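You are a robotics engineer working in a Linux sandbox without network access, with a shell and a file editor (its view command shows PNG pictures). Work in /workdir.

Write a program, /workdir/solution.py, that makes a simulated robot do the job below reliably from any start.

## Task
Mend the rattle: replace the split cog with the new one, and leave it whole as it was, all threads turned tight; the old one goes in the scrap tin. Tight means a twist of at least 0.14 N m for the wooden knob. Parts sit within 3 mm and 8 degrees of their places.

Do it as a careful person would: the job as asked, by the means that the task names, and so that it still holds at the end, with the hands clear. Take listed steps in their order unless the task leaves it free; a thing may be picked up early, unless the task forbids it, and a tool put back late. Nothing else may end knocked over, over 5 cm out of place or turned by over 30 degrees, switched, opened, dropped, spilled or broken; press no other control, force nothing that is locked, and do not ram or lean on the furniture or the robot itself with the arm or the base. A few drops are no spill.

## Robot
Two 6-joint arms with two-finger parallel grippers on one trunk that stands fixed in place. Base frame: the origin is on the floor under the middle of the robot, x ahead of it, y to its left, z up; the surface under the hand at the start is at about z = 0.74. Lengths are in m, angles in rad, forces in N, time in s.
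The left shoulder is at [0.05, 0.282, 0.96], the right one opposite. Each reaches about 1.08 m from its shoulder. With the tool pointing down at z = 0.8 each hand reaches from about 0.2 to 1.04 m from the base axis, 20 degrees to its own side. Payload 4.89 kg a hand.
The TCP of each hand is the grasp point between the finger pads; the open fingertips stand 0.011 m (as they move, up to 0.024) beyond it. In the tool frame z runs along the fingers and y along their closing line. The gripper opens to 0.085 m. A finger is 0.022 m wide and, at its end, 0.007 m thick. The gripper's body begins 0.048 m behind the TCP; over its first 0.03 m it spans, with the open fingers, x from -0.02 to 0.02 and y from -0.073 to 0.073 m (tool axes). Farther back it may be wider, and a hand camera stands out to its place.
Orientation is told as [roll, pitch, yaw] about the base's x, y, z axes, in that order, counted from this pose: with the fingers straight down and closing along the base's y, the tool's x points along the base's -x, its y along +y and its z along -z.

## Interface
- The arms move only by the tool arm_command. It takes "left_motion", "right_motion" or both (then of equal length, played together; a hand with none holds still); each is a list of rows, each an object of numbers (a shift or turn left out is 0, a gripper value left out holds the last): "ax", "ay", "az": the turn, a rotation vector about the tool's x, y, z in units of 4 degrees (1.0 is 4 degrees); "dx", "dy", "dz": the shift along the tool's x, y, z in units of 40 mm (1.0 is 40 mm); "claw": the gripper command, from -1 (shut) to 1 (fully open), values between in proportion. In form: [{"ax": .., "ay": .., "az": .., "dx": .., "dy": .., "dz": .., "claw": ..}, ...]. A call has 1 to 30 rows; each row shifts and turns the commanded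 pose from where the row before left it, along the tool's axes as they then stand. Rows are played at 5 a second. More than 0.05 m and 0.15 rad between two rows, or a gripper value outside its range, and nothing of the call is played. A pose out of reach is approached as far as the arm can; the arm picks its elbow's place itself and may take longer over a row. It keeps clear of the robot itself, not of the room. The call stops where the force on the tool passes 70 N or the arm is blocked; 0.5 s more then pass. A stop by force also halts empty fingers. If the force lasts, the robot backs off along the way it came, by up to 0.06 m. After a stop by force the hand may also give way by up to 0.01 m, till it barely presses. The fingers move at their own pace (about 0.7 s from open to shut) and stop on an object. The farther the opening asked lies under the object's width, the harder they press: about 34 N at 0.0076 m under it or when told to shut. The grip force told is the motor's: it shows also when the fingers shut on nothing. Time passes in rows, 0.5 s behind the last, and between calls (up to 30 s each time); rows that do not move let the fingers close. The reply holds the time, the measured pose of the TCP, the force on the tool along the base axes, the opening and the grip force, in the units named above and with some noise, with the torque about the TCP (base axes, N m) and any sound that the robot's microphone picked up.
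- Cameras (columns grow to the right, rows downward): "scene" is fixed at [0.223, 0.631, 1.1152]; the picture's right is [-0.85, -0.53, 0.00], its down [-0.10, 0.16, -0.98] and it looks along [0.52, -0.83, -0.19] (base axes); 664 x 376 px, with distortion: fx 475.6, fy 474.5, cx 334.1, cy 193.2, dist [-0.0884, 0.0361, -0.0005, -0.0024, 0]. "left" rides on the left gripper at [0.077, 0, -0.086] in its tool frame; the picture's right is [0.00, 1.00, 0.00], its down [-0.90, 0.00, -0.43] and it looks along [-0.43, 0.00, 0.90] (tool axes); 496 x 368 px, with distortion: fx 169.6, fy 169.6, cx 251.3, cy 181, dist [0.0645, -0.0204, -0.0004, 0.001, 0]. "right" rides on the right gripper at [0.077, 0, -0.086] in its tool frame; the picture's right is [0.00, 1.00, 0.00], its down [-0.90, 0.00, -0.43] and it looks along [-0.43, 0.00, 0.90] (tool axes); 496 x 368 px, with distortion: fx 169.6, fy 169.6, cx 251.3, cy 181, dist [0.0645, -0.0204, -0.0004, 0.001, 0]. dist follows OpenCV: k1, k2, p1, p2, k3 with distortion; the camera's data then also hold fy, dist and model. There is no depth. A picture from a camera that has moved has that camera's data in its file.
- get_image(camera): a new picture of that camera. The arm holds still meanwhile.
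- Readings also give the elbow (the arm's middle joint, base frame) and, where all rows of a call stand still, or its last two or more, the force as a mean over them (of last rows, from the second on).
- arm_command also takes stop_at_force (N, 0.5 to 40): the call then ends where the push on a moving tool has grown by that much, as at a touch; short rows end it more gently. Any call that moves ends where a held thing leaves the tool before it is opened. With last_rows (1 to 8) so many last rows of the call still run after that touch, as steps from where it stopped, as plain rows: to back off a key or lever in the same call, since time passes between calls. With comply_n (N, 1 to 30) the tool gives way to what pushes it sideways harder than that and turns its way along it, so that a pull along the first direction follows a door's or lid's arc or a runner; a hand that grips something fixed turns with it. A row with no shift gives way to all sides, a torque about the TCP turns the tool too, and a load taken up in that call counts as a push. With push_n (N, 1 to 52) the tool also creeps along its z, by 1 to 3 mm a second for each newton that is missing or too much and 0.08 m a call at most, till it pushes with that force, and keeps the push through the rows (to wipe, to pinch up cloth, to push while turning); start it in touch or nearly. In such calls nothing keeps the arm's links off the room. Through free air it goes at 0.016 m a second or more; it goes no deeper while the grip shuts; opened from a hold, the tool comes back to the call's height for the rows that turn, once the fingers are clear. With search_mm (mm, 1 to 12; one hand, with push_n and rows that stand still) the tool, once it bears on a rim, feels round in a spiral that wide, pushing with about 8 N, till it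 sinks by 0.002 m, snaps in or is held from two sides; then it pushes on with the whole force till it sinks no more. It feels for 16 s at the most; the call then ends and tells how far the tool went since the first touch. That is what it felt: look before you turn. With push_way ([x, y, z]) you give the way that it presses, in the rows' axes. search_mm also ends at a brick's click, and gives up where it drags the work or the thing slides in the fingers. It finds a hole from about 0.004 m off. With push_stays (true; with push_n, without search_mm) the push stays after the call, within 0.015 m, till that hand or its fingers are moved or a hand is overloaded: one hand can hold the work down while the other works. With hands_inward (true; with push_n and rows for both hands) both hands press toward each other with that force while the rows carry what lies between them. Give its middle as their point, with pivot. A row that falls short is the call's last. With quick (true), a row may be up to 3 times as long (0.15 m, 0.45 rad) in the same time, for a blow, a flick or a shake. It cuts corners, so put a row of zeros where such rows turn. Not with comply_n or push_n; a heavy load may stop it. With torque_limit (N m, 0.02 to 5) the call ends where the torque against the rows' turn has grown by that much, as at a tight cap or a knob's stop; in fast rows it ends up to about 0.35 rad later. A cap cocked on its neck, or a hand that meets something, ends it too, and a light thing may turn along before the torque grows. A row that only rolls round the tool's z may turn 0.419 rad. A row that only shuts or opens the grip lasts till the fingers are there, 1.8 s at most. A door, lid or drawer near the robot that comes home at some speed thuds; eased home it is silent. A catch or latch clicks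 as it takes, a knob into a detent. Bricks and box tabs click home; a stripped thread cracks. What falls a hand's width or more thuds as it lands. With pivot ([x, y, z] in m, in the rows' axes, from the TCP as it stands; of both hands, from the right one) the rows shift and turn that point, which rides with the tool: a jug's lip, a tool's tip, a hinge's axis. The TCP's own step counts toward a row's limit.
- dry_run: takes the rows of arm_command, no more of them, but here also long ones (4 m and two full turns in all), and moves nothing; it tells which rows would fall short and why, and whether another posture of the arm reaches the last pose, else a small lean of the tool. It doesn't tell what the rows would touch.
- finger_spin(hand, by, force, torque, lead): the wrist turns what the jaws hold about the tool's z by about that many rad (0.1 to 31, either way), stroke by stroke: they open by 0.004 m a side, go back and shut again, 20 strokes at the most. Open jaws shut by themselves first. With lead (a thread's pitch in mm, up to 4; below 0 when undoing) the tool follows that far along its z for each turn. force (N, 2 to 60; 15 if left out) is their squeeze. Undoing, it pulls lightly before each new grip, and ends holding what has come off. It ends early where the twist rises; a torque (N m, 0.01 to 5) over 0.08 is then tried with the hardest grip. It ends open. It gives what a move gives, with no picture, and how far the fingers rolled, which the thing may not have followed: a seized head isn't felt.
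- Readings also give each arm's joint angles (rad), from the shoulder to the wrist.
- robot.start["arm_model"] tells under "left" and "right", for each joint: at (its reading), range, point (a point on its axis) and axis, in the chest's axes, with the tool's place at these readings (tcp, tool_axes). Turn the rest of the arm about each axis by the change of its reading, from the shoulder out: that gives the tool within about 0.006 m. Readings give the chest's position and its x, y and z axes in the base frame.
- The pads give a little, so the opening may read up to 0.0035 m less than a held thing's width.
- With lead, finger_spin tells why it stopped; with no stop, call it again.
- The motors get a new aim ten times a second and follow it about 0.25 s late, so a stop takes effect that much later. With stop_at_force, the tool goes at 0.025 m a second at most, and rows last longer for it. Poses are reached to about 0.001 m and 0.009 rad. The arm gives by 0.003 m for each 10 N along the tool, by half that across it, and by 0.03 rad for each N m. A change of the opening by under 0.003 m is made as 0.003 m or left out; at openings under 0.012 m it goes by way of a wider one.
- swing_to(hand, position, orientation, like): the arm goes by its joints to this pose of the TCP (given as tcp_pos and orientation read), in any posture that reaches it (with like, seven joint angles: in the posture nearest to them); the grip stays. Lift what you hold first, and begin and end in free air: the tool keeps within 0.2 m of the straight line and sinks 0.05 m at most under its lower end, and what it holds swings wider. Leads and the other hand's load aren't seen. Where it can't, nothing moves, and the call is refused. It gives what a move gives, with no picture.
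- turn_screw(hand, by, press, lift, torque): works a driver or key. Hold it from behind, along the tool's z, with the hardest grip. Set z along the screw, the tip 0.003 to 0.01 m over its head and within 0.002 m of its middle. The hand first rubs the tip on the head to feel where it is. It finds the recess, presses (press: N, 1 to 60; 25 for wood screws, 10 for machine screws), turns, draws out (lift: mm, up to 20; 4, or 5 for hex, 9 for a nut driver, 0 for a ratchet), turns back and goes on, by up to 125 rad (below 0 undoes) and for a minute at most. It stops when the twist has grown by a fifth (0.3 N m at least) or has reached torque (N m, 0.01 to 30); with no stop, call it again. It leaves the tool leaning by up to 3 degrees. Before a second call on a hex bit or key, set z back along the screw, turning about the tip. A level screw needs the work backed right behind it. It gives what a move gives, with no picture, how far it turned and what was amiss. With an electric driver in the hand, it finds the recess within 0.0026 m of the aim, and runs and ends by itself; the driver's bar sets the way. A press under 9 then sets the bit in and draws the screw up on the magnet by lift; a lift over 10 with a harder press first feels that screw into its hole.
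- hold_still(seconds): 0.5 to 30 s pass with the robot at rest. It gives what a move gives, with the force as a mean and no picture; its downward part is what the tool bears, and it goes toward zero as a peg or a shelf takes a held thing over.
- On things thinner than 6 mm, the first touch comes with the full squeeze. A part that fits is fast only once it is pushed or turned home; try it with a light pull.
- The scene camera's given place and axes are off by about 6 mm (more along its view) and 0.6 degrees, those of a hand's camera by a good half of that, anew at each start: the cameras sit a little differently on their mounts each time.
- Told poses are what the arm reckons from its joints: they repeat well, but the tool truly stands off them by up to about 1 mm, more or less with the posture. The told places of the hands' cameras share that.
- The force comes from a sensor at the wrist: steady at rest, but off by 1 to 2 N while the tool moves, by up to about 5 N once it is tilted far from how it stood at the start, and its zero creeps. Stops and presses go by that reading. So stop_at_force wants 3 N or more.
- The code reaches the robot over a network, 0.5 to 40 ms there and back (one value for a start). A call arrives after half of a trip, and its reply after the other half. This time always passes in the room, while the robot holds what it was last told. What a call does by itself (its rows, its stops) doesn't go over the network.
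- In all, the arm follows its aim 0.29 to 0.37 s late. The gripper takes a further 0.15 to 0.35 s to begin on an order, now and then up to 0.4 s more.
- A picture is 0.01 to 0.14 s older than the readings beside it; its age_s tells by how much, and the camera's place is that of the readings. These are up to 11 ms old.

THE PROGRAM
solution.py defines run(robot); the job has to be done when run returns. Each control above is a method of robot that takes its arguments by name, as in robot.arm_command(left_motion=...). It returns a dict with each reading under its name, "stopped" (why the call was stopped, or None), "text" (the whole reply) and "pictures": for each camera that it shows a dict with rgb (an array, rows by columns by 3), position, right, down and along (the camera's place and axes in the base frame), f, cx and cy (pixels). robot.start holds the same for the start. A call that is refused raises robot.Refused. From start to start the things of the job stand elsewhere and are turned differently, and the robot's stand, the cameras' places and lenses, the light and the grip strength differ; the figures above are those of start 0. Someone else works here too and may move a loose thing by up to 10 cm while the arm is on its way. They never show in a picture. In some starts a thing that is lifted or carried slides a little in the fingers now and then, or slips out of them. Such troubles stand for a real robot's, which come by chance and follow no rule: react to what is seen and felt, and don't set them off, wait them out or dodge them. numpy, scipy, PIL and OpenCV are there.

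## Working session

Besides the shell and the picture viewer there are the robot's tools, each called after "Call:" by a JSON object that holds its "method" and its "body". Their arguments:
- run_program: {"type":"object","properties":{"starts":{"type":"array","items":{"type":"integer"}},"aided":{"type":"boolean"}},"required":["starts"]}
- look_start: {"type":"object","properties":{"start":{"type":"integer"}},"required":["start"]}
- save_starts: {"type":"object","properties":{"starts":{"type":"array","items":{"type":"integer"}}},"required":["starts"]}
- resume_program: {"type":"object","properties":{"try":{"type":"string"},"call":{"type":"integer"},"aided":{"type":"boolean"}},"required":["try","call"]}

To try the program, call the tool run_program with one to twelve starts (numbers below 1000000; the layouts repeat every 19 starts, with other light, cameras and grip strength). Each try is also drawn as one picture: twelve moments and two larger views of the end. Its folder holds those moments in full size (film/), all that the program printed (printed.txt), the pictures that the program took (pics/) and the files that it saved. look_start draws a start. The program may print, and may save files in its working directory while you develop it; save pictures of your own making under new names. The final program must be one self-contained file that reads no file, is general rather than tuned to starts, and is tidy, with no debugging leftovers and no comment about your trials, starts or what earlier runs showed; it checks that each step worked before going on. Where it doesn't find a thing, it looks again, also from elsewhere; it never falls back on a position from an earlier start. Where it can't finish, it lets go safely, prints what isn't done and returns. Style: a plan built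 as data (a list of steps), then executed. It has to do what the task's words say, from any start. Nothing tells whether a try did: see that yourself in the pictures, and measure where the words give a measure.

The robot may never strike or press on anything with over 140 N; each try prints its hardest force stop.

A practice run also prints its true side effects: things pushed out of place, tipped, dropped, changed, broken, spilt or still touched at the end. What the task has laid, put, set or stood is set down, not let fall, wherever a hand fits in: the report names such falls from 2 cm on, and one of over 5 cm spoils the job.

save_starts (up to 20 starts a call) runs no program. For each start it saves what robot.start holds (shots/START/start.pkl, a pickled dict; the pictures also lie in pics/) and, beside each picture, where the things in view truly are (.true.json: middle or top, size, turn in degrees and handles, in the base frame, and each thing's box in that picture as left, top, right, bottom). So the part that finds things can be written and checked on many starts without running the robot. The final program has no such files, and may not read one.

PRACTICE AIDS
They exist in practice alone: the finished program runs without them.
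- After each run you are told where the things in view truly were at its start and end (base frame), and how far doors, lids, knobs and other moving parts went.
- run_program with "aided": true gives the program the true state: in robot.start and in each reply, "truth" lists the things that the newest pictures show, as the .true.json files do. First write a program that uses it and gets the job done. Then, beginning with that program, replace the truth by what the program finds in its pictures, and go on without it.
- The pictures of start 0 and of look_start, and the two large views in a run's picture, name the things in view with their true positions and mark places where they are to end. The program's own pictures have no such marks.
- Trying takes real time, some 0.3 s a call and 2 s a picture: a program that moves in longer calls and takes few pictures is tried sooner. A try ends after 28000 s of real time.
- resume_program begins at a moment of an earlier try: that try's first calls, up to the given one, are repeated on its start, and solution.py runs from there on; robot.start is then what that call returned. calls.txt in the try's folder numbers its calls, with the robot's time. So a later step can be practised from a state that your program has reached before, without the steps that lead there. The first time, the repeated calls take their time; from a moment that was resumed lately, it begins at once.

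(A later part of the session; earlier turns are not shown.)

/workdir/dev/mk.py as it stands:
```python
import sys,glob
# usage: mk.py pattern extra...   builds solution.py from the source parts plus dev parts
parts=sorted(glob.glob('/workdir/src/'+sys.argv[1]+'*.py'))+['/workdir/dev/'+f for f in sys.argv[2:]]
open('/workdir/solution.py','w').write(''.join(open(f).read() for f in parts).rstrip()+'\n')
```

```bash
cd /workdir && for s in 113 119 122; do echo "--- $s"; sed -n '/== swing/,/== fit the top/p' runs/028_start$s/trace.txt | cut -c1-190 | head -24; done; echo; sed -n '/== set the top/,$p' runs/028_start109/trace.txt | cut -c1-200
```

```text
--- 113
== swing  #135 t=456.3 cpu 24
   swung -0.3
== fit the new cog  #144 t=473.6 cpu 24
!! Could not fit the new cog: the open frame does not look as it should.
!! Not done: fit the new cog; fit the top cheek; fit the collar; quit; screw the knob on tight; take the hand away
end 152 484.7 cpu 25 dry 19
--- 119
== swing  #176 t=512.1 cpu 27
   swung -0.3
== fit the new cog  #185 t=529.7 cpu 27
   frame -19.29 true -107.0
   frame 0.26 true -90.0
      grasp yaw 16 pitch 0 at [0.646, -0.09, 0.765] # 199
      sight new cog [(0.79, 0.2)]
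   still new cog True ('shift', [-0.1, 0.2, -0.0]) err [0.2, 0.5, 0.1] tilt 0/0 pic 41
    #208 arm_command {} p [0.6465, -0.0893, 0.9533] F [-0.5, 0.1, -0.7] w 0.0237 ['stopped in row 5 (left hand): the held thing left the tool; the commanded pose is now the measured one']
!! Lost the new cog (it slipped out of the fingers); looking for it.
      likeliest 9 [(0.89, [0.645, -0.087, 0.765]), (0.3, [0.53, 0.335, 0.75]), (0.22, [0.628, -0.047, 0.84])]
      likeliest 5 [(0.78, [0.648, -0.09, 0.765])]
   examine new cog guess [0.645, -0.087, 0.765] -> [0.647, -0.089, 0.753] err [0.7, 0.1, 0.1] tilt 0/0 pic 55 # 245
   frame 0.19 true -90.0
      grasp yaw -9 pitch 0 at [0.647, -0.089, 0.765] # 249
      sight new cog [(0.81, 0.3)]
   still new cog False ('shift', [-0.2, 0.2, -0.0]) err [0.5, 0.3, 0.1] tilt 0/0 pic 57
      grasp yaw 17 pitch 0 at [0.646, -0.089, 0.765] # 253
      sight new cog [(0.76, 0.1)]
   still new cog True ('shift', [0.0, 0.1, -0.0]) err [0.5, 0.3, 0.1] tilt 0/0 pic 58
   load new cog slid [-0.1, 0.0, -0.4] [0.0, 0.5, 0.0] err [0.0, 0.2, 0.1] tilt 0/0 pic 59
    #266 arm_command {'stop_at_force': 5} p [0.6003, 0.1442, 0.8759] F [-0.1, 0.4, 0.3] w 0.0496 ['touch']
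      sight new cog [(0.6, 0.1)]
== fit the top cheek  #269 t=658.6 cpu 33
--- 122
== swing  #134 t=455.1 cpu 26
   swung 0.3
== fit the new cog  #143 t=471.5 cpu 26
   frame 18.49 true -74.0
   frame 0.03 true -90.0
      grasp yaw -6 pitch 0 at [0.632, -0.042, 0.764] # 161
      sight new cog [(0.78, 1.3)]
   still new cog True ('shift', [1.0, 0.9, 0.0]) err [0.8, 0.6, -0.5] tilt 0/0 pic 29
   load new cog slid [-0.1, -0.1, -0.3] [-0.0, 2.9, 0.9] err [0.6, 1.0, -0.2] tilt 0/1 pic 30
    #175 arm_command {'stop_at_force': 5} p [0.6005, 0.1957, 0.8759] F [-1.2, 0.6, 1.0] w 0.0496 ['touch']
      sight new cog [(0.61, 0.2)]
== fit the top cheek  #178 t=528.2 cpu 28

== set the top cheek aside  #59 t=313.4 cpu 10
      grasp yaw -90 pitch 0 at [0.7, 0.039, 0.9] # 60
    #66 arm_command {'stop_at_force': 20} p [0.6997, 0.0392, 0.936] F [0.5, 0.6, 0.0] w 0.0352 ['stopped in row 8 (left hand): the held thing left the tool; the commanded pose is now the measured one'
!! Lost the top cheek (it slipped out of the fingers); looking for it.
      likeliest 9 [(0.89, [0.7, 0.038, 0.884]), (0.59, [0.7, 0.088, 0.884]), (0.56, [0.7, -0.012, 0.884])]
      likeliest 5 [(0.7, [0.7, 0.038, 0.887])]
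   examine top cheek guess [0.7, 0.038, 0.884] -> [0.699, 0.039, 0.883] err [-0.8, 0.2, -1.2] tilt 0/1 pic 22 # 101
      grasp yaw 90 pitch 0 at [0.699, 0.039, 0.9] # 102
    #112 arm_command {'stop_at_force': 3} p [0.7098, 0.425, 0.7632] F [0.8, 0.9, -0.5] w 0.0481 ['touch']
== shove  #114 t=408.9 cpu 20
    #116 arm_command {} p [0.6314, -0.2698, 0.9471] F [0.3, 0.7, -0.2] w 0.0248 ['left hand out of reach, approached as far as the arm can: row 21 (row 21: joint 3 at its end (1 is at the shoulder); s
    #122 arm_command {} p [0.576, -0.348, 0.7742] F [1.1, 0.7, -0.4] w 0.0248 ['left hand out of reach, approached as far as the arm can: row 1 (row 1: joint 3 at its end (1 is at the shoulder); short
!! Could not shove the tin: the left hand fell 0.059 m short of its goal.
!! Not done: shove the tin; put the split cog in the scrap tin; swing the frame; fit the new cog; fit the top cheek; fit the collar; quit; screw the knob on tight; take the hand away
end 125 436.9 cpu 22 dry 17
```

```bash
cd /workdir && python dev/mk.py '' && wc -l solution.py && awk 'length>120' solution.py && grep -n "truth\|open(\|pickle\|trace" solution.py; grep -n "def frame_seen" -A45 solution.py
```

```text
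1635 solution.py
718:def frame_seen(view, frame):
719-    """The pose of the open frame, which can only have turned about its spindle, and the support that it has."""
720-    guess = best_of(view, OPEN_FRAME, frame, np.zeros((1, 3)), np.radians(np.arange(-60, 60, 0.5)))[0]
721-    change, support = fit_edges(lambda change: [(view, OPEN_FRAME, guess.nudged([*change[:2], 0, 0, 0, change[2]]),
722-                                                 view.eye)], (0.0001, 0.0001, 0.02))
723-    return guess.nudged([0.0, 0.0, 0.0, 0.0, 0.0, change[2]]), support
724-
725-
726-# ---------------------------------------------------------------- finding things that have fallen or been moved
727-
728-BEARINGS = rings([(1.0, 0.0)], 24)[:, :2]
729-KNOB_BEVEL = np.radians(51)
730-
731-
732-def novelty(thing, before, now, origin):
733-    """Where the thing's colour shows now but did not before. `origin` is where the thing itself lay then."""
734-    earlier = cv2.dilate(likeness(thing.material, before.rgb), np.ones((3, 3)))
735-    before.blank(earlier, origin(thing.solid))
736-    return np.maximum(likeness(thing.material, now.rgb) - earlier, 0.0)
737-
738-
739-def likeliest(thing, views, images, plan, heights, obstacles, count):
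740-    """The level poses on which several views agree best, as (score, pose); an image marks the thing in each."""
741-    found = []
742-    for z in heights:
743-        marked = shown = 0.0
744-        for view, image in zip(views, images):
745-            clear = view.clear.copy()
746-            for obstacle in obstacles:
747-                if obstacle.corners[:, 2].max() > z:
748-                    view.blank(clear, np.maximum(obstacle.corners, (-np.inf, -np.inf, z)))
749-            pixels = view.project(plan + z * UP)
750-            marked, shown = marked + sample(image * clear, pixels), shown + sample(clear, pixels)
751-        found += patches(marked / np.maximum(shown, 2.0), plan, thing, z - thing.size[2] / 2, count)
752-    best = []
753-    for score, pose in sorted(found, key=lambda entry: -entry[0]):
754-        if all(flat_distance(pose.p, other.p) > 0.04 for _, other in best):
755-            best.append((score, pose))
756-    return best[:count]
757-
758-
759-def extents(thing, view, middle):
760-    """How far the patch of the thing's colour round this point reaches in the picture, along each bearing."""
761-    centre = view.project(middle)
762-    reach = view.focal[0] * (0.55 * np.linalg.norm(thing.size[1:]) + 0.006) / view.eye.inverse()(middle)[2]
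763-    pixels = centre + lattice(reach, 0.33)[:, :2]
```

Call:
{"method": "run_program", "body": {"starts": [200,201,202,203,204,205,206,207,208,209]}}

```text
start 200: the program ran to its end; ended at 811 s after 263 calls; force stops 0; side effects: none; picture: runs/029_start200/film.png
truly, at the start (base frame, m): rattle frame middle [0.65, 0.139, 0.864], turned -90.0 degrees; cog middle [0.571, -0.032, 0.753], turned 176.0 degrees; top cheek middle [0.65, 0.139, 0.884], turned -90.0 degrees; brass collar middle [0.65, 0.195, 0.893], turned -90.0 degrees; wooden knob middle [0.65, 0.195, 0.914], turned -90.0 degrees; split cog middle [0.65, 0.195, 0.864], turned -90.0 degrees; scrap tin top [0.63, -0.19, 0.744], turned -90.0 degrees; rattle handle middle [0.65, 0.195, 0.831], turned -90.0 degrees; scrap tin middle [0.63, -0.19, 0.754], turned -90.0 degrees
truly, at the end (base frame, m): rattle frame middle [0.65, 0.139, 0.864], turned -89.0 degrees; rattle tongue middle [0.65, 0.118, 0.863], turned -90.0 degrees; cog middle [0.65, 0.195, 0.864], turned 90.0 degrees; top cheek middle [0.65, 0.139, 0.884], turned -90.0 degrees; brass collar middle [0.65, 0.194, 0.893], turned -83.0 degrees; wooden knob middle [0.65, 0.195, 0.914], turned -88.0 degrees; split cog middle [0.63, -0.19, 0.757], turned 0.0 degrees; scrap tin top [0.63, -0.19, 0.744], turned -90.0 degrees; rattle handle middle [0.65, 0.195, 0.831], turned -88.0 degrees
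Lost the top cheek (it slipped out of the fingers); looking for it.
Lost the top cheek (it slipped out of the fingers); looking for it.
The rattle is mended.

start 201: the program ran to its end; ended at 693 s after 171 calls; force stops 0; side effects: none; picture: runs/029_start201/film.png
truly, at the start (base frame, m): rattle frame middle [0.55, 0.039, 0.864], turned -90.0 degrees; rattle tongue middle [0.55, 0.018, 0.863], turned -90.0 degrees; cog middle [0.516, 0.209, 0.753], turned -133.0 degrees; top cheek middle [0.55, 0.039, 0.884], turned -90.0 degrees; brass collar middle [0.55, 0.095, 0.893], turned -90.0 degrees; wooden knob middle [0.55, 0.095, 0.914], turned -90.0 degrees; split cog middle [0.55, 0.095, 0.864], turned -90.0 degrees; scrap tin top [0.49, -0.257, 0.744], turned -103.0 degrees; rattle handle middle [0.55, 0.095, 0.831], turned -90.0 degrees; scrap tin middle [0.49, -0.257, 0.754], turned -103.0 degrees
truly, at the end (base frame, m): rattle frame middle [0.55, 0.039, 0.864], turned -90.0 degrees; rattle tongue middle [0.55, 0.018, 0.863], turned -90.0 degrees; cog middle [0.55, 0.095, 0.864], turned 180.0 degrees; top cheek middle [0.55, 0.039, 0.884], turned -90.0 degrees; brass collar middle [0.55, 0.095, 0.893], turned -91.0 degrees; wooden knob middle [0.55, 0.095, 0.914], turned -93.0 degrees; split cog middle [0.49, -0.257, 0.757], turned 0.0 degrees; scrap tin top [0.49, -0.257, 0.744], turned -103.0 degrees; rattle handle middle [0.55, 0.095, 0.831], turned -88.0 degrees
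The rattle is mended.

start 202: the program ran to its end; ended at 962 s after 345 calls; force stops 0; side effects: none; picture: runs/029_start202/film.png
truly, at the start (base frame, m): rattle frame middle [0.65, 0.139, 0.864], turned -90.0 degrees; cog middle [0.575, 0.31, 0.753], turned -77.0 degrees; top cheek middle [0.65, 0.139, 0.884], turned -90.0 degrees; brass collar middle [0.65, 0.195, 0.893], turned -90.0 degrees; wooden knob middle [0.65, 0.195, 0.914], turned -90.0 degrees; split cog middle [0.65, 0.195, 0.864], turned -90.0 degrees; scrap tin top [0.63, -0.19, 0.744], turned -90.0 degrees; rattle handle middle [0.65, 0.195, 0.831], turned -90.0 degrees; scrap tin middle [0.63, -0.19, 0.754], turned -90.0 degrees
truly, at the end (base frame, m): rattle frame middle [0.65, 0.139, 0.864], turned -90.0 degrees; rattle tongue middle [0.65, 0.118, 0.863], turned -90.0 degrees; cog middle [0.65, 0.195, 0.864], turned -1.0 degrees; top cheek middle [0.65, 0.139, 0.884], turned -90.0 degrees; brass collar middle [0.65, 0.195, 0.893], turned -83.0 degrees; wooden knob middle [0.65, 0.195, 0.914], turned -86.0 degrees; split cog middle [0.629, -0.19, 0.757], turned -180.0 degrees; scrap tin top [0.63, -0.19, 0.744], turned -90.0 degrees; rattle handle middle [0.65, 0.195, 0.831], turned -88.0 degrees
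Lost the top cheek (it slipped out of the fingers); looking for it.
Lost the top cheek (it slipped out of the fingers); looking for it.
Lost the top cheek (it slipped out of the fingers); looking for it.
The rattle is mended.

start 203: the program ran to its end; ended at 660 s after 172 calls; force stops 0; side effects: none; picture: runs/029_start203/film.png
truly, at the start (base frame, m): rattle frame middle [0.7, 0.089, 0.864], turned -90.0 degrees; rattle tongue middle [0.7, 0.068, 0.863], turned -90.0 degrees; cog middle [0.787, 0.177, 0.753], turned 134.0 degrees; top cheek middle [0.7, 0.089, 0.884], turned -90.0 degrees; brass collar middle [0.7, 0.145, 0.893], turned -90.0 degrees; wooden knob middle [0.7, 0.145, 0.914], turned -90.0 degrees; split cog middle [0.7, 0.145, 0.864], turned -90.0 degrees; scrap tin top [0.586, -0.008, 0.744], turned -114.0 degrees; scrap tin middle [0.586, -0.008, 0.754], turned -114.0 degrees; rattle handle middle [0.7, 0.145, 0.831], turned -90.0 degrees
truly, at the end (base frame, m): rattle frame middle [0.7, 0.089, 0.864], turned -90.0 degrees; rattle tongue middle [0.701, 0.068, 0.863], turned -90.0 degrees; cog middle [0.7, 0.145, 0.864], turned -90.0 degrees; top cheek middle [0.701, 0.088, 0.884], turned -90.0 degrees; brass collar middle [0.701, 0.145, 0.893], turned -90.0 degrees; wooden knob middle [0.7, 0.145, 0.914], turned -115.0 degrees; split cog middle [0.586, -0.007, 0.757], turned -180.0 degrees; scrap tin top [0.586, -0.008, 0.744], turned -114.0 degrees; rattle handle middle [0.7, 0.145, 0.831], turned -88.0 degrees
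The rattle is mended.

start 204: the program ran to its end; ended at 669 s after 180 calls; force stops 0; side effects: none; picture: runs/029_start204/film.png
truly, at the start (base frame, m): rattle frame middle [0.7, 0.039, 0.864], turned -90.0 degrees; cog middle [0.679, -0.145, 0.753], turned 116.0 degrees; top cheek middle [0.7, 0.039, 0.884], turned -90.0 degrees; brass collar middle [0.7, 0.095, 0.893], turned -90.0 degrees; wooden knob middle [0.7, 0.095, 0.914], turned -90.0 degrees; split cog middle [0.7, 0.095, 0.864], turned -90.0 degrees; scrap tin top [0.68, -0.29, 0.744], turned -90.0 degrees; scrap tin middle [0.68, -0.29, 0.754], turned -90.0 degrees; rattle handle middle [0.7, 0.095, 0.831], turned -90.0 degrees
truly, at the end (base frame, m): rattle frame middle [0.7, 0.039, 0.864], turned -90.0 degrees; rattle tongue middle [0.7, 0.019, 0.863], turned -90.0 degrees; cog middle [0.7, 0.095, 0.864], turned 91.0 degrees; top cheek middle [0.7, 0.039, 0.884], turned -90.0 degrees; brass collar middle [0.7, 0.095, 0.893], turned -90.0 degrees; wooden knob middle [0.7, 0.095, 0.914], turned -122.0 degrees; split cog middle [0.68, -0.289, 0.757], turned 157.0 degrees; scrap tin top [0.68, -0.29, 0.744], turned -90.0 degrees; rattle handle middle [0.7, 0.095, 0.831], turned -88.0 degrees
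The rattle is mended.

start 205: the program ran to its end; ended at 672 s after 171 calls; force stops 0; side effects: none; picture: runs/029_start205/film.png
truly, at the start (base frame, m): rattle frame middle [0.7, 0.089, 0.864], turned -90.0 degrees; cog middle [0.628, 0.19, 0.753], turned 152.0 degrees; top cheek middle [0.7, 0.089, 0.884], turned -90.0 degrees; brass collar middle [0.7, 0.145, 0.893], turned -90.0 degrees; wooden knob middle [0.7, 0.145, 0.914], turned -90.0 degrees; split cog middle [0.7, 0.145, 0.864], turned -90.0 degrees; scrap tin top [0.581, 0.035, 0.744], turned -92.0 degrees; scrap tin middle [0.581, 0.035, 0.754], turned -92.0 degrees; rattle handle middle [0.7, 0.145, 0.831], turned -90.0 degrees; leaflet middle [0.91, -0.003, 0.873], turned -111.0 degrees
truly, at the end (base frame, m): rattle frame middle [0.7, 0.089, 0.864], turned -90.0 degrees; rattle tongue middle [0.7, 0.068, 0.863], turned -90.0 degrees; cog middle [0.7, 0.145, 0.864], turned -90.0 degrees; top cheek middle [0.7, 0.089, 0.884], turned -90.0 degrees; brass collar middle [0.7, 0.145, 0.893], turned -102.0 degrees; wooden knob middle [0.7, 0.145, 0.914], turned -80.0 degrees; split cog middle [0.579, 0.037, 0.757], turned 180.0 degrees; scrap tin top [0.581, 0.035, 0.744], turned -92.0 degrees; rattle handle middle [0.7, 0.145, 0.831], turned -88.0 degrees; scrap tin middle [0.581, 0.035, 0.754], turned -92.0 degrees
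The rattle is mended.

start 206: the program ran to its end; ended at 669 s after 175 calls; force stops 0; side effects: none; picture: runs/029_start206/film.png
truly, at the start (base frame, m): rattle frame middle [0.65, 0.039, 0.864], turned -90.0 degrees; cog middle [0.734, -0.128, 0.753], turned -167.0 degrees; top cheek middle [0.65, 0.039, 0.884], turned -90.0 degrees; brass collar middle [0.65, 0.095, 0.893], turned -90.0 degrees; wooden knob middle [0.65, 0.095, 0.914], turned -90.0 degrees; split cog middle [0.65, 0.095, 0.864], turned -90.0 degrees; scrap tin top [0.63, -0.29, 0.744], turned -90.0 degrees; rattle handle middle [0.65, 0.095, 0.831], turned -90.0 degrees; scrap tin middle [0.63, -0.29, 0.754], turned -90.0 degrees
truly, at the end (base frame, m): rattle frame middle [0.65, 0.039, 0.864], turned -90.0 degrees; rattle tongue middle [0.65, 0.018, 0.863], turned -90.0 degrees; cog middle [0.65, 0.095, 0.864], turned -90.0 degrees; top cheek middle [0.65, 0.039, 0.884], turned -90.0 degrees; brass collar middle [0.651, 0.095, 0.893], turned -90.0 degrees; wooden knob middle [0.65, 0.095, 0.914], turned -90.0 degrees; split cog middle [0.631, -0.288, 0.757], turned -180.0 degrees; scrap tin top [0.63, -0.29, 0.744], turned -90.0 degrees; rattle handle middle [0.65, 0.095, 0.831], turned -90.0 degrees
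The rattle is mended.

start 207: the program ran to its end; ended at 683 s after 170 calls; force stops 0; side effects: none; picture: runs/029_start207/film.png
truly, at the start (base frame, m): rattle frame middle [0.65, 0.089, 0.864], turned -90.0 degrees; rattle tongue middle [0.65, 0.068, 0.863], turned -90.0 degrees; cog middle [0.777, 0.04, 0.753], turned -92.0 degrees; top cheek middle [0.65, 0.089, 0.884], turned -90.0 degrees; brass collar middle [0.65, 0.145, 0.893], turned -90.0 degrees; wooden knob middle [0.65, 0.145, 0.914], turned -90.0 degrees; split cog middle [0.65, 0.145, 0.864], turned -90.0 degrees; scrap tin top [0.63, -0.24, 0.744], turned -90.0 degrees; rattle handle middle [0.65, 0.145, 0.831], turned -90.0 degrees; scrap tin middle [0.63, -0.24, 0.754], turned -90.0 degrees
truly, at the end (base frame, m): rattle frame middle [0.651, 0.089, 0.864], turned -90.0 degrees; rattle tongue middle [0.651, 0.068, 0.863], turned -90.0 degrees; cog middle [0.65, 0.145, 0.864], turned -180.0 degrees; top cheek middle [0.651, 0.089, 0.884], turned -90.0 degrees; brass collar middle [0.65, 0.145, 0.893], turned -90.0 degrees; wooden knob middle [0.65, 0.145, 0.914], turned -110.0 degrees; split cog middle [0.63, -0.239, 0.757], turned 0.0 degrees; scrap tin top [0.63, -0.24, 0.744], turned -90.0 degrees; rattle handle middle [0.65, 0.145, 0.831], turned -89.0 degrees
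The rattle is mended.

start 208: the program ran to its end; ended at 684 s after 169 calls; force stops 0; side effects: none; picture: runs/029_start208/film.png
truly, at the start (base frame, m): rattle frame middle [0.75, 0.139, 0.864], turned -90.0 degrees; rattle tongue middle [0.75, 0.118, 0.863], turned -90.0 degrees; cog middle [0.823, -0.028, 0.753], turned 171.0 degrees; top cheek middle [0.75, 0.139, 0.884], turned -90.0 degrees; brass collar middle [0.75, 0.195, 0.893], turned -90.0 degrees; wooden knob middle [0.75, 0.195, 0.914], turned -90.0 degrees; split cog middle [0.75, 0.195, 0.864], turned -90.0 degrees; scrap tin top [0.636, 0.018, 0.744], turned 30.0 degrees; scrap tin middle [0.636, 0.018, 0.754], turned 30.0 degrees; rattle handle middle [0.75, 0.195, 0.831], turned -90.0 degrees
truly, at the end (base frame, m): rattle frame middle [0.75, 0.139, 0.864], turned -90.0 degrees; rattle tongue middle [0.751, 0.118, 0.863], turned -90.0 degrees; cog middle [0.75, 0.195, 0.864], turned -89.0 degrees; top cheek middle [0.75, 0.139, 0.884], turned -90.0 degrees; brass collar middle [0.75, 0.195, 0.893], turned -98.0 degrees; wooden knob middle [0.75, 0.195, 0.914], turned -92.0 degrees; split cog middle [0.636, 0.02, 0.757], turned 135.0 degrees; scrap tin top [0.636, 0.018, 0.744], turned 30.0 degrees; rattle handle middle [0.75, 0.195, 0.831], turned -88.0 degrees; scrap tin middle [0.636, 0.018, 0.754], turned 30.0 degrees
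The rattle is mended.

start 209: the program ran to its end; ended at 672 s after 180 calls; force stops 0; side effects: none; picture: runs/029_start209/film.png
truly, at the start (base frame, m): rattle frame middle [0.7, 0.039, 0.864], turned -90.0 degrees; cog middle [0.663, -0.143, 0.753], turned 171.0 degrees; top cheek middle [0.7, 0.039, 0.884], turned -90.0 degrees; brass collar middle [0.7, 0.095, 0.893], turned -90.0 degrees; wooden knob middle [0.7, 0.095, 0.914], turned -90.0 degrees; split cog middle [0.7, 0.095, 0.864], turned -90.0 degrees; scrap tin top [0.68, -0.29, 0.744], turned -90.0 degrees; rattle handle middle [0.7, 0.095, 0.831], turned -90.0 degrees; scrap tin middle [0.68, -0.29, 0.754], turned -90.0 degrees
truly, at the end (base frame, m): rattle frame middle [0.7, 0.039, 0.864], turned -90.0 degrees; rattle tongue middle [0.7, 0.018, 0.863], turned -90.0 degrees; cog middle [0.7, 0.094, 0.864], turned 91.0 degrees; top cheek middle [0.7, 0.038, 0.884], turned -90.0 degrees; brass collar middle [0.7, 0.094, 0.893], turned -90.0 degrees; wooden knob middle [0.7, 0.095, 0.914], turned -109.0 degrees; split cog middle [0.682, -0.29, 0.757], turned -22.0 degrees; scrap tin top [0.68, -0.29, 0.744], turned -90.0 degrees; rattle handle middle [0.7, 0.095, 0.831], turned -88.0 degrees
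The rattle is mended.
```

View /workdir/runs/029_start202/film.png

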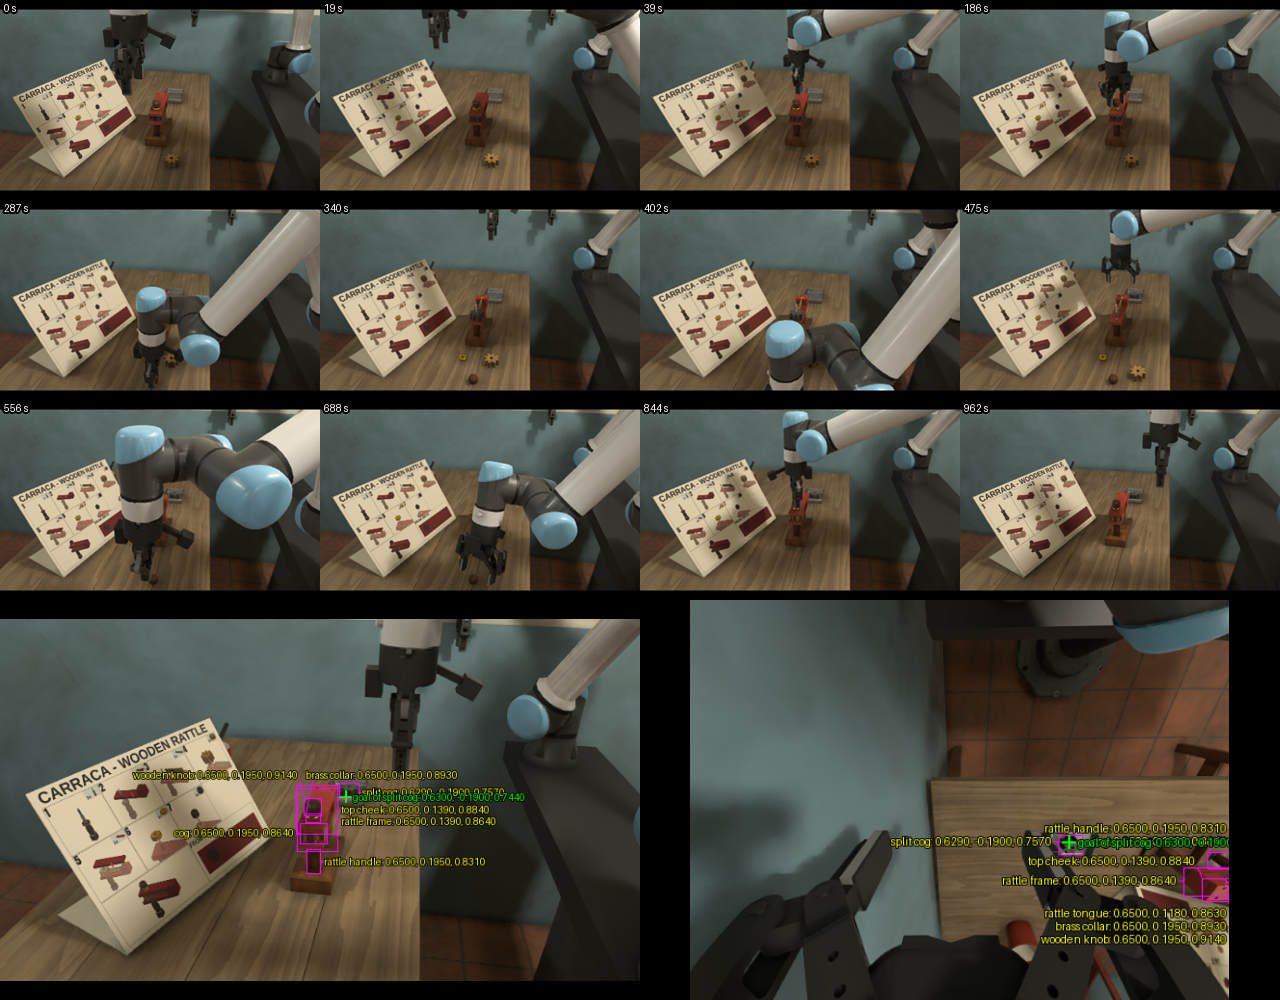

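```bash
cd /workdir && ls runs/029_start202 && cat runs/029_start202/printed.txt && head -c 6000 runs/029_start202/calls.txt
```

```text
calls.txt
film
film.png
pics
printed.txt
solution.py
Lost the top cheek (it slipped out of the fingers); looking for it.
Lost the top cheek (it slipped out of the fingers); looking for it.
Lost the top cheek (it slipped out of the fingers); looking for it.
The rattle is mended.
1 3.5 s arm_command
2 3.5 s dry_run
3 7.2 s arm_command
4 7.2 s get_image
5 7.3 s dry_run
6 7.3 s dry_run
7 9.8 s arm_command
8 9.8 s get_image
9 9.8 s dry_run
10 12.9 s arm_command
11 12.9 s get_image
12 12.9 s dry_run
13 16.0 s arm_command
14 16.0 s get_image
15 16.0 s dry_run
16 18.9 s arm_command
17 18.9 s get_image
18 23.9 s arm_command
19 24.0 s get_image
20 27.7 s arm_command
21 27.7 s get_image
22 31.4 s arm_command
23 31.4 s get_image
24 35.2 s arm_command
25 35.2 s get_image
26 38.9 s arm_command
27 40.2 s arm_command
28 42.6 s arm_command
29 44.1 s arm_command
30 48.7 s arm_command
31 50.2 s arm_command
32 51.4 s arm_command
33 54.1 s arm_command
34 118.8 s finger_spin
35 185.8 s finger_spin
36 253.6 s finger_spin
37 272.1 s finger_spin
38 273.6 s arm_command
39 274.6 s dry_run
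40 280.1 s arm_command
41 281.5 s arm_command
42 282.8 s arm_command
43 286.0 s arm_command
44 287.3 s arm_command
45 289.2 s arm_command
46 289.9 s dry_run
47 291.5 s arm_command
48 294.0 s arm_command
49 295.3 s arm_command
50 297.8 s arm_command
51 300.3 s arm_command
52 302.6 s arm_command
53 303.3 s dry_run
54 305.5 s arm_command
55 307.4 s arm_command
56 308.7 s arm_command
57 312.0 s arm_command
58 313.3 s arm_command
59 315.2 s arm_command
60 315.5 s dry_run
61 317.4 s arm_command
62 320.5 s arm_command
63 321.7 s arm_command
64 324.2 s arm_command
65 326.4 s arm_command
66 329.1 s arm_command
67 329.8 s dry_run
68 333.8 s arm_command
69 335.4 s arm_command
70 340.0 s arm_command
71 340.0 s get_image
72 342.5 s arm_command
73 342.5 s get_image
74 345.6 s arm_command
75 345.6 s get_image
76 348.7 s arm_command
77 348.7 s get_image
78 351.6 s arm_command
79 351.6 s get_image
80 353.3 s arm_command
81 353.3 s get_image
82 357.0 s arm_command
83 357.0 s get_image
84 360.8 s arm_command
85 360.8 s get_image
86 364.5 s arm_command
87 364.5 s get_image
88 371.1 s dry_run
89 377.8 s arm_command
90 378.9 s arm_command
91 378.9 s get_image
92 379.0 s dry_run
93 381.9 s arm_command
94 381.9 s get_image
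95 382.0 s dry_run
96 384.9 s arm_command
97 384.9 s get_image
98 385.0 s dry_run
99 387.9 s arm_command
100 387.9 s get_image
101 388.0 s dry_run
102 390.9 s arm_command
103 390.9 s get_image
104 391.7 s dry_run
105 396.2 s arm_command
106 396.2 s get_image
107 397.6 s arm_command
108 400.1 s arm_command
109 402.2 s arm_command
110 404.3 s arm_command
111 404.5 s dry_run
112 405.8 s arm_command
113 407.1 s arm_command
114 408.4 s arm_command
115 411.7 s arm_command
116 413.0 s arm_command
117 414.9 s arm_command
118 415.1 s dry_run
119 418.8 s arm_command
120 420.1 s arm_command
121 422.6 s arm_command
122 424.5 s arm_command
123 428.2 s arm_command
124 428.7 s dry_run
125 430.4 s arm_command
126 434.1 s arm_command
127 435.8 s arm_command
128 435.8 s get_image
129 437.6 s arm_command
130 440.9 s arm_command
131 442.4 s arm_command
132 444.3 s arm_command
133 445.6 s arm_command
134 448.9 s arm_command
135 448.9 s get_image
136 449.3 s dry_run
137 452.1 s arm_command
138 453.9 s arm_command
139 454.0 s get_image
140 457.7 s arm_command
141 457.7 s get_image
142 460.2 s arm_command
143 460.2 s get_image
144 463.3 s arm_command
145 463.3 s get_image
146 466.4 s arm_command
147 466.4 s get_image
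148 469.3 s arm_command
149 469.3 s get_image
150 471.0 s arm_command
151 471.0 s get_image
152 474.7 s arm_command
153 474.8 s get_image
154 478.5 s arm_command
155 478.5 s get_image
156 482.2 s arm_command
157 482.2 s get_image
158 484.3 s dry_run
159 491.2 s arm_command
160 492.3 s arm_command
161 493.8 s arm_command
162 493.8 s get_image
163 493.9 s dry_run
164 496.8 s arm_command
165 496.8 s get_image
166 496.9 s dry_run
167 499.8 s arm_command
168 499.8 s get_image
169 499.9 s dry_run
170 502.8 s arm_command
171 502.8 s get_image
172 502.9 s dry_run
173 505.8 s arm_command
174 505.8 s get_image
175 506.4 s dry_run
176 510.9 s arm_command
177 510.9 s get_image
178 512.2 s arm_command
179 514.7 s arm_command
180 516.9 s arm_command
181 519.0 s arm_command
182 519.5 s dry_run
183 522.0 s arm_command
184 525.2 s arm_command
185 526.5 s arm_command
186 526.5 s get_image
187 527.8 s arm_command
188 533.9 s arm_command
189 535.1 s arm_command
190 537.0 s arm_command
191 537.0 s get_image
192 540.8 s arm_command
193 540.8 s get_image
194 541.0 s dry_run
195 544.9 s arm_command
196 544.9 s get_image
197 546.4 s arm_command
198 548.8 s arm_command
199 550.8 s arm_command
200 552.9 s arm_command
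201 553.6 s dry_run
202 555.8 s arm_command
203 557.5 s arm_command
204 562.0 s arm_command
205 562.0 s get_image
206 564.5 s arm_command
207 564.5 s get_image
208 567.6 s arm_command
209 567.6 s get_image
210 570.7 s arm_command
211 570.7 s get_image
212 573.6 s arm_command
213 573.6 s get_image
214 575.3 s arm_command
215 575.4 s get_image
216 579.1 s arm_command
217 579.1 s get_image
218 582.8 s arm_command
219 582.8 s get_image
220 586.5 s arm_command
221 586.5 s get_image
222 592.6 s dry_run
223 599.4 s arm_command
224 600.5 s arm_command
225 600.5 s get_image
226 600.5 s dry_run
227 603.4 s arm_command
228 603.5 s get_image
229 603.5 s dry_run
230 606.4 s arm_command
231 606.4 s get_image
232 606.5 s dry_run
233 609.4 s arm_command
234 609.4 s get_image
235 609.5 s dry_run
236 612.4 s arm_command
237 612.4 s get_image
238 617.9 s arm_command
239 617.9 s get_image
240 618.0 s dry_run
241 622.2 s arm_command
242 622.2 s get_image
243 623.6 s arm_command
244 626.1 s arm_command
245 628.2 s arm_command
246 630.3 s arm_command
247 631.1 s dry_run
248 633.9 s arm_command
249 635.5 s arm_command
250 637.2 s arm_command
251 641.1 s arm_command
252 641.1 s get_image
253 643.6 s arm_command
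254 643.6 s get_image
255 646.7 s arm_command
256 646.8 s get_image
257 649.8 s arm_command
258 649.9 s get_image
259 652.8 s arm_command
260 652.8 s get_image
261 654.5 s arm_command
262 654.5 s get_image
263 658.2 s arm_command
264 658.2 s get_image
265 661.9 s arm_command
266 661.9 s get_image
267 665.6 s arm_command
268 665.6 s get_image
269 671.
```

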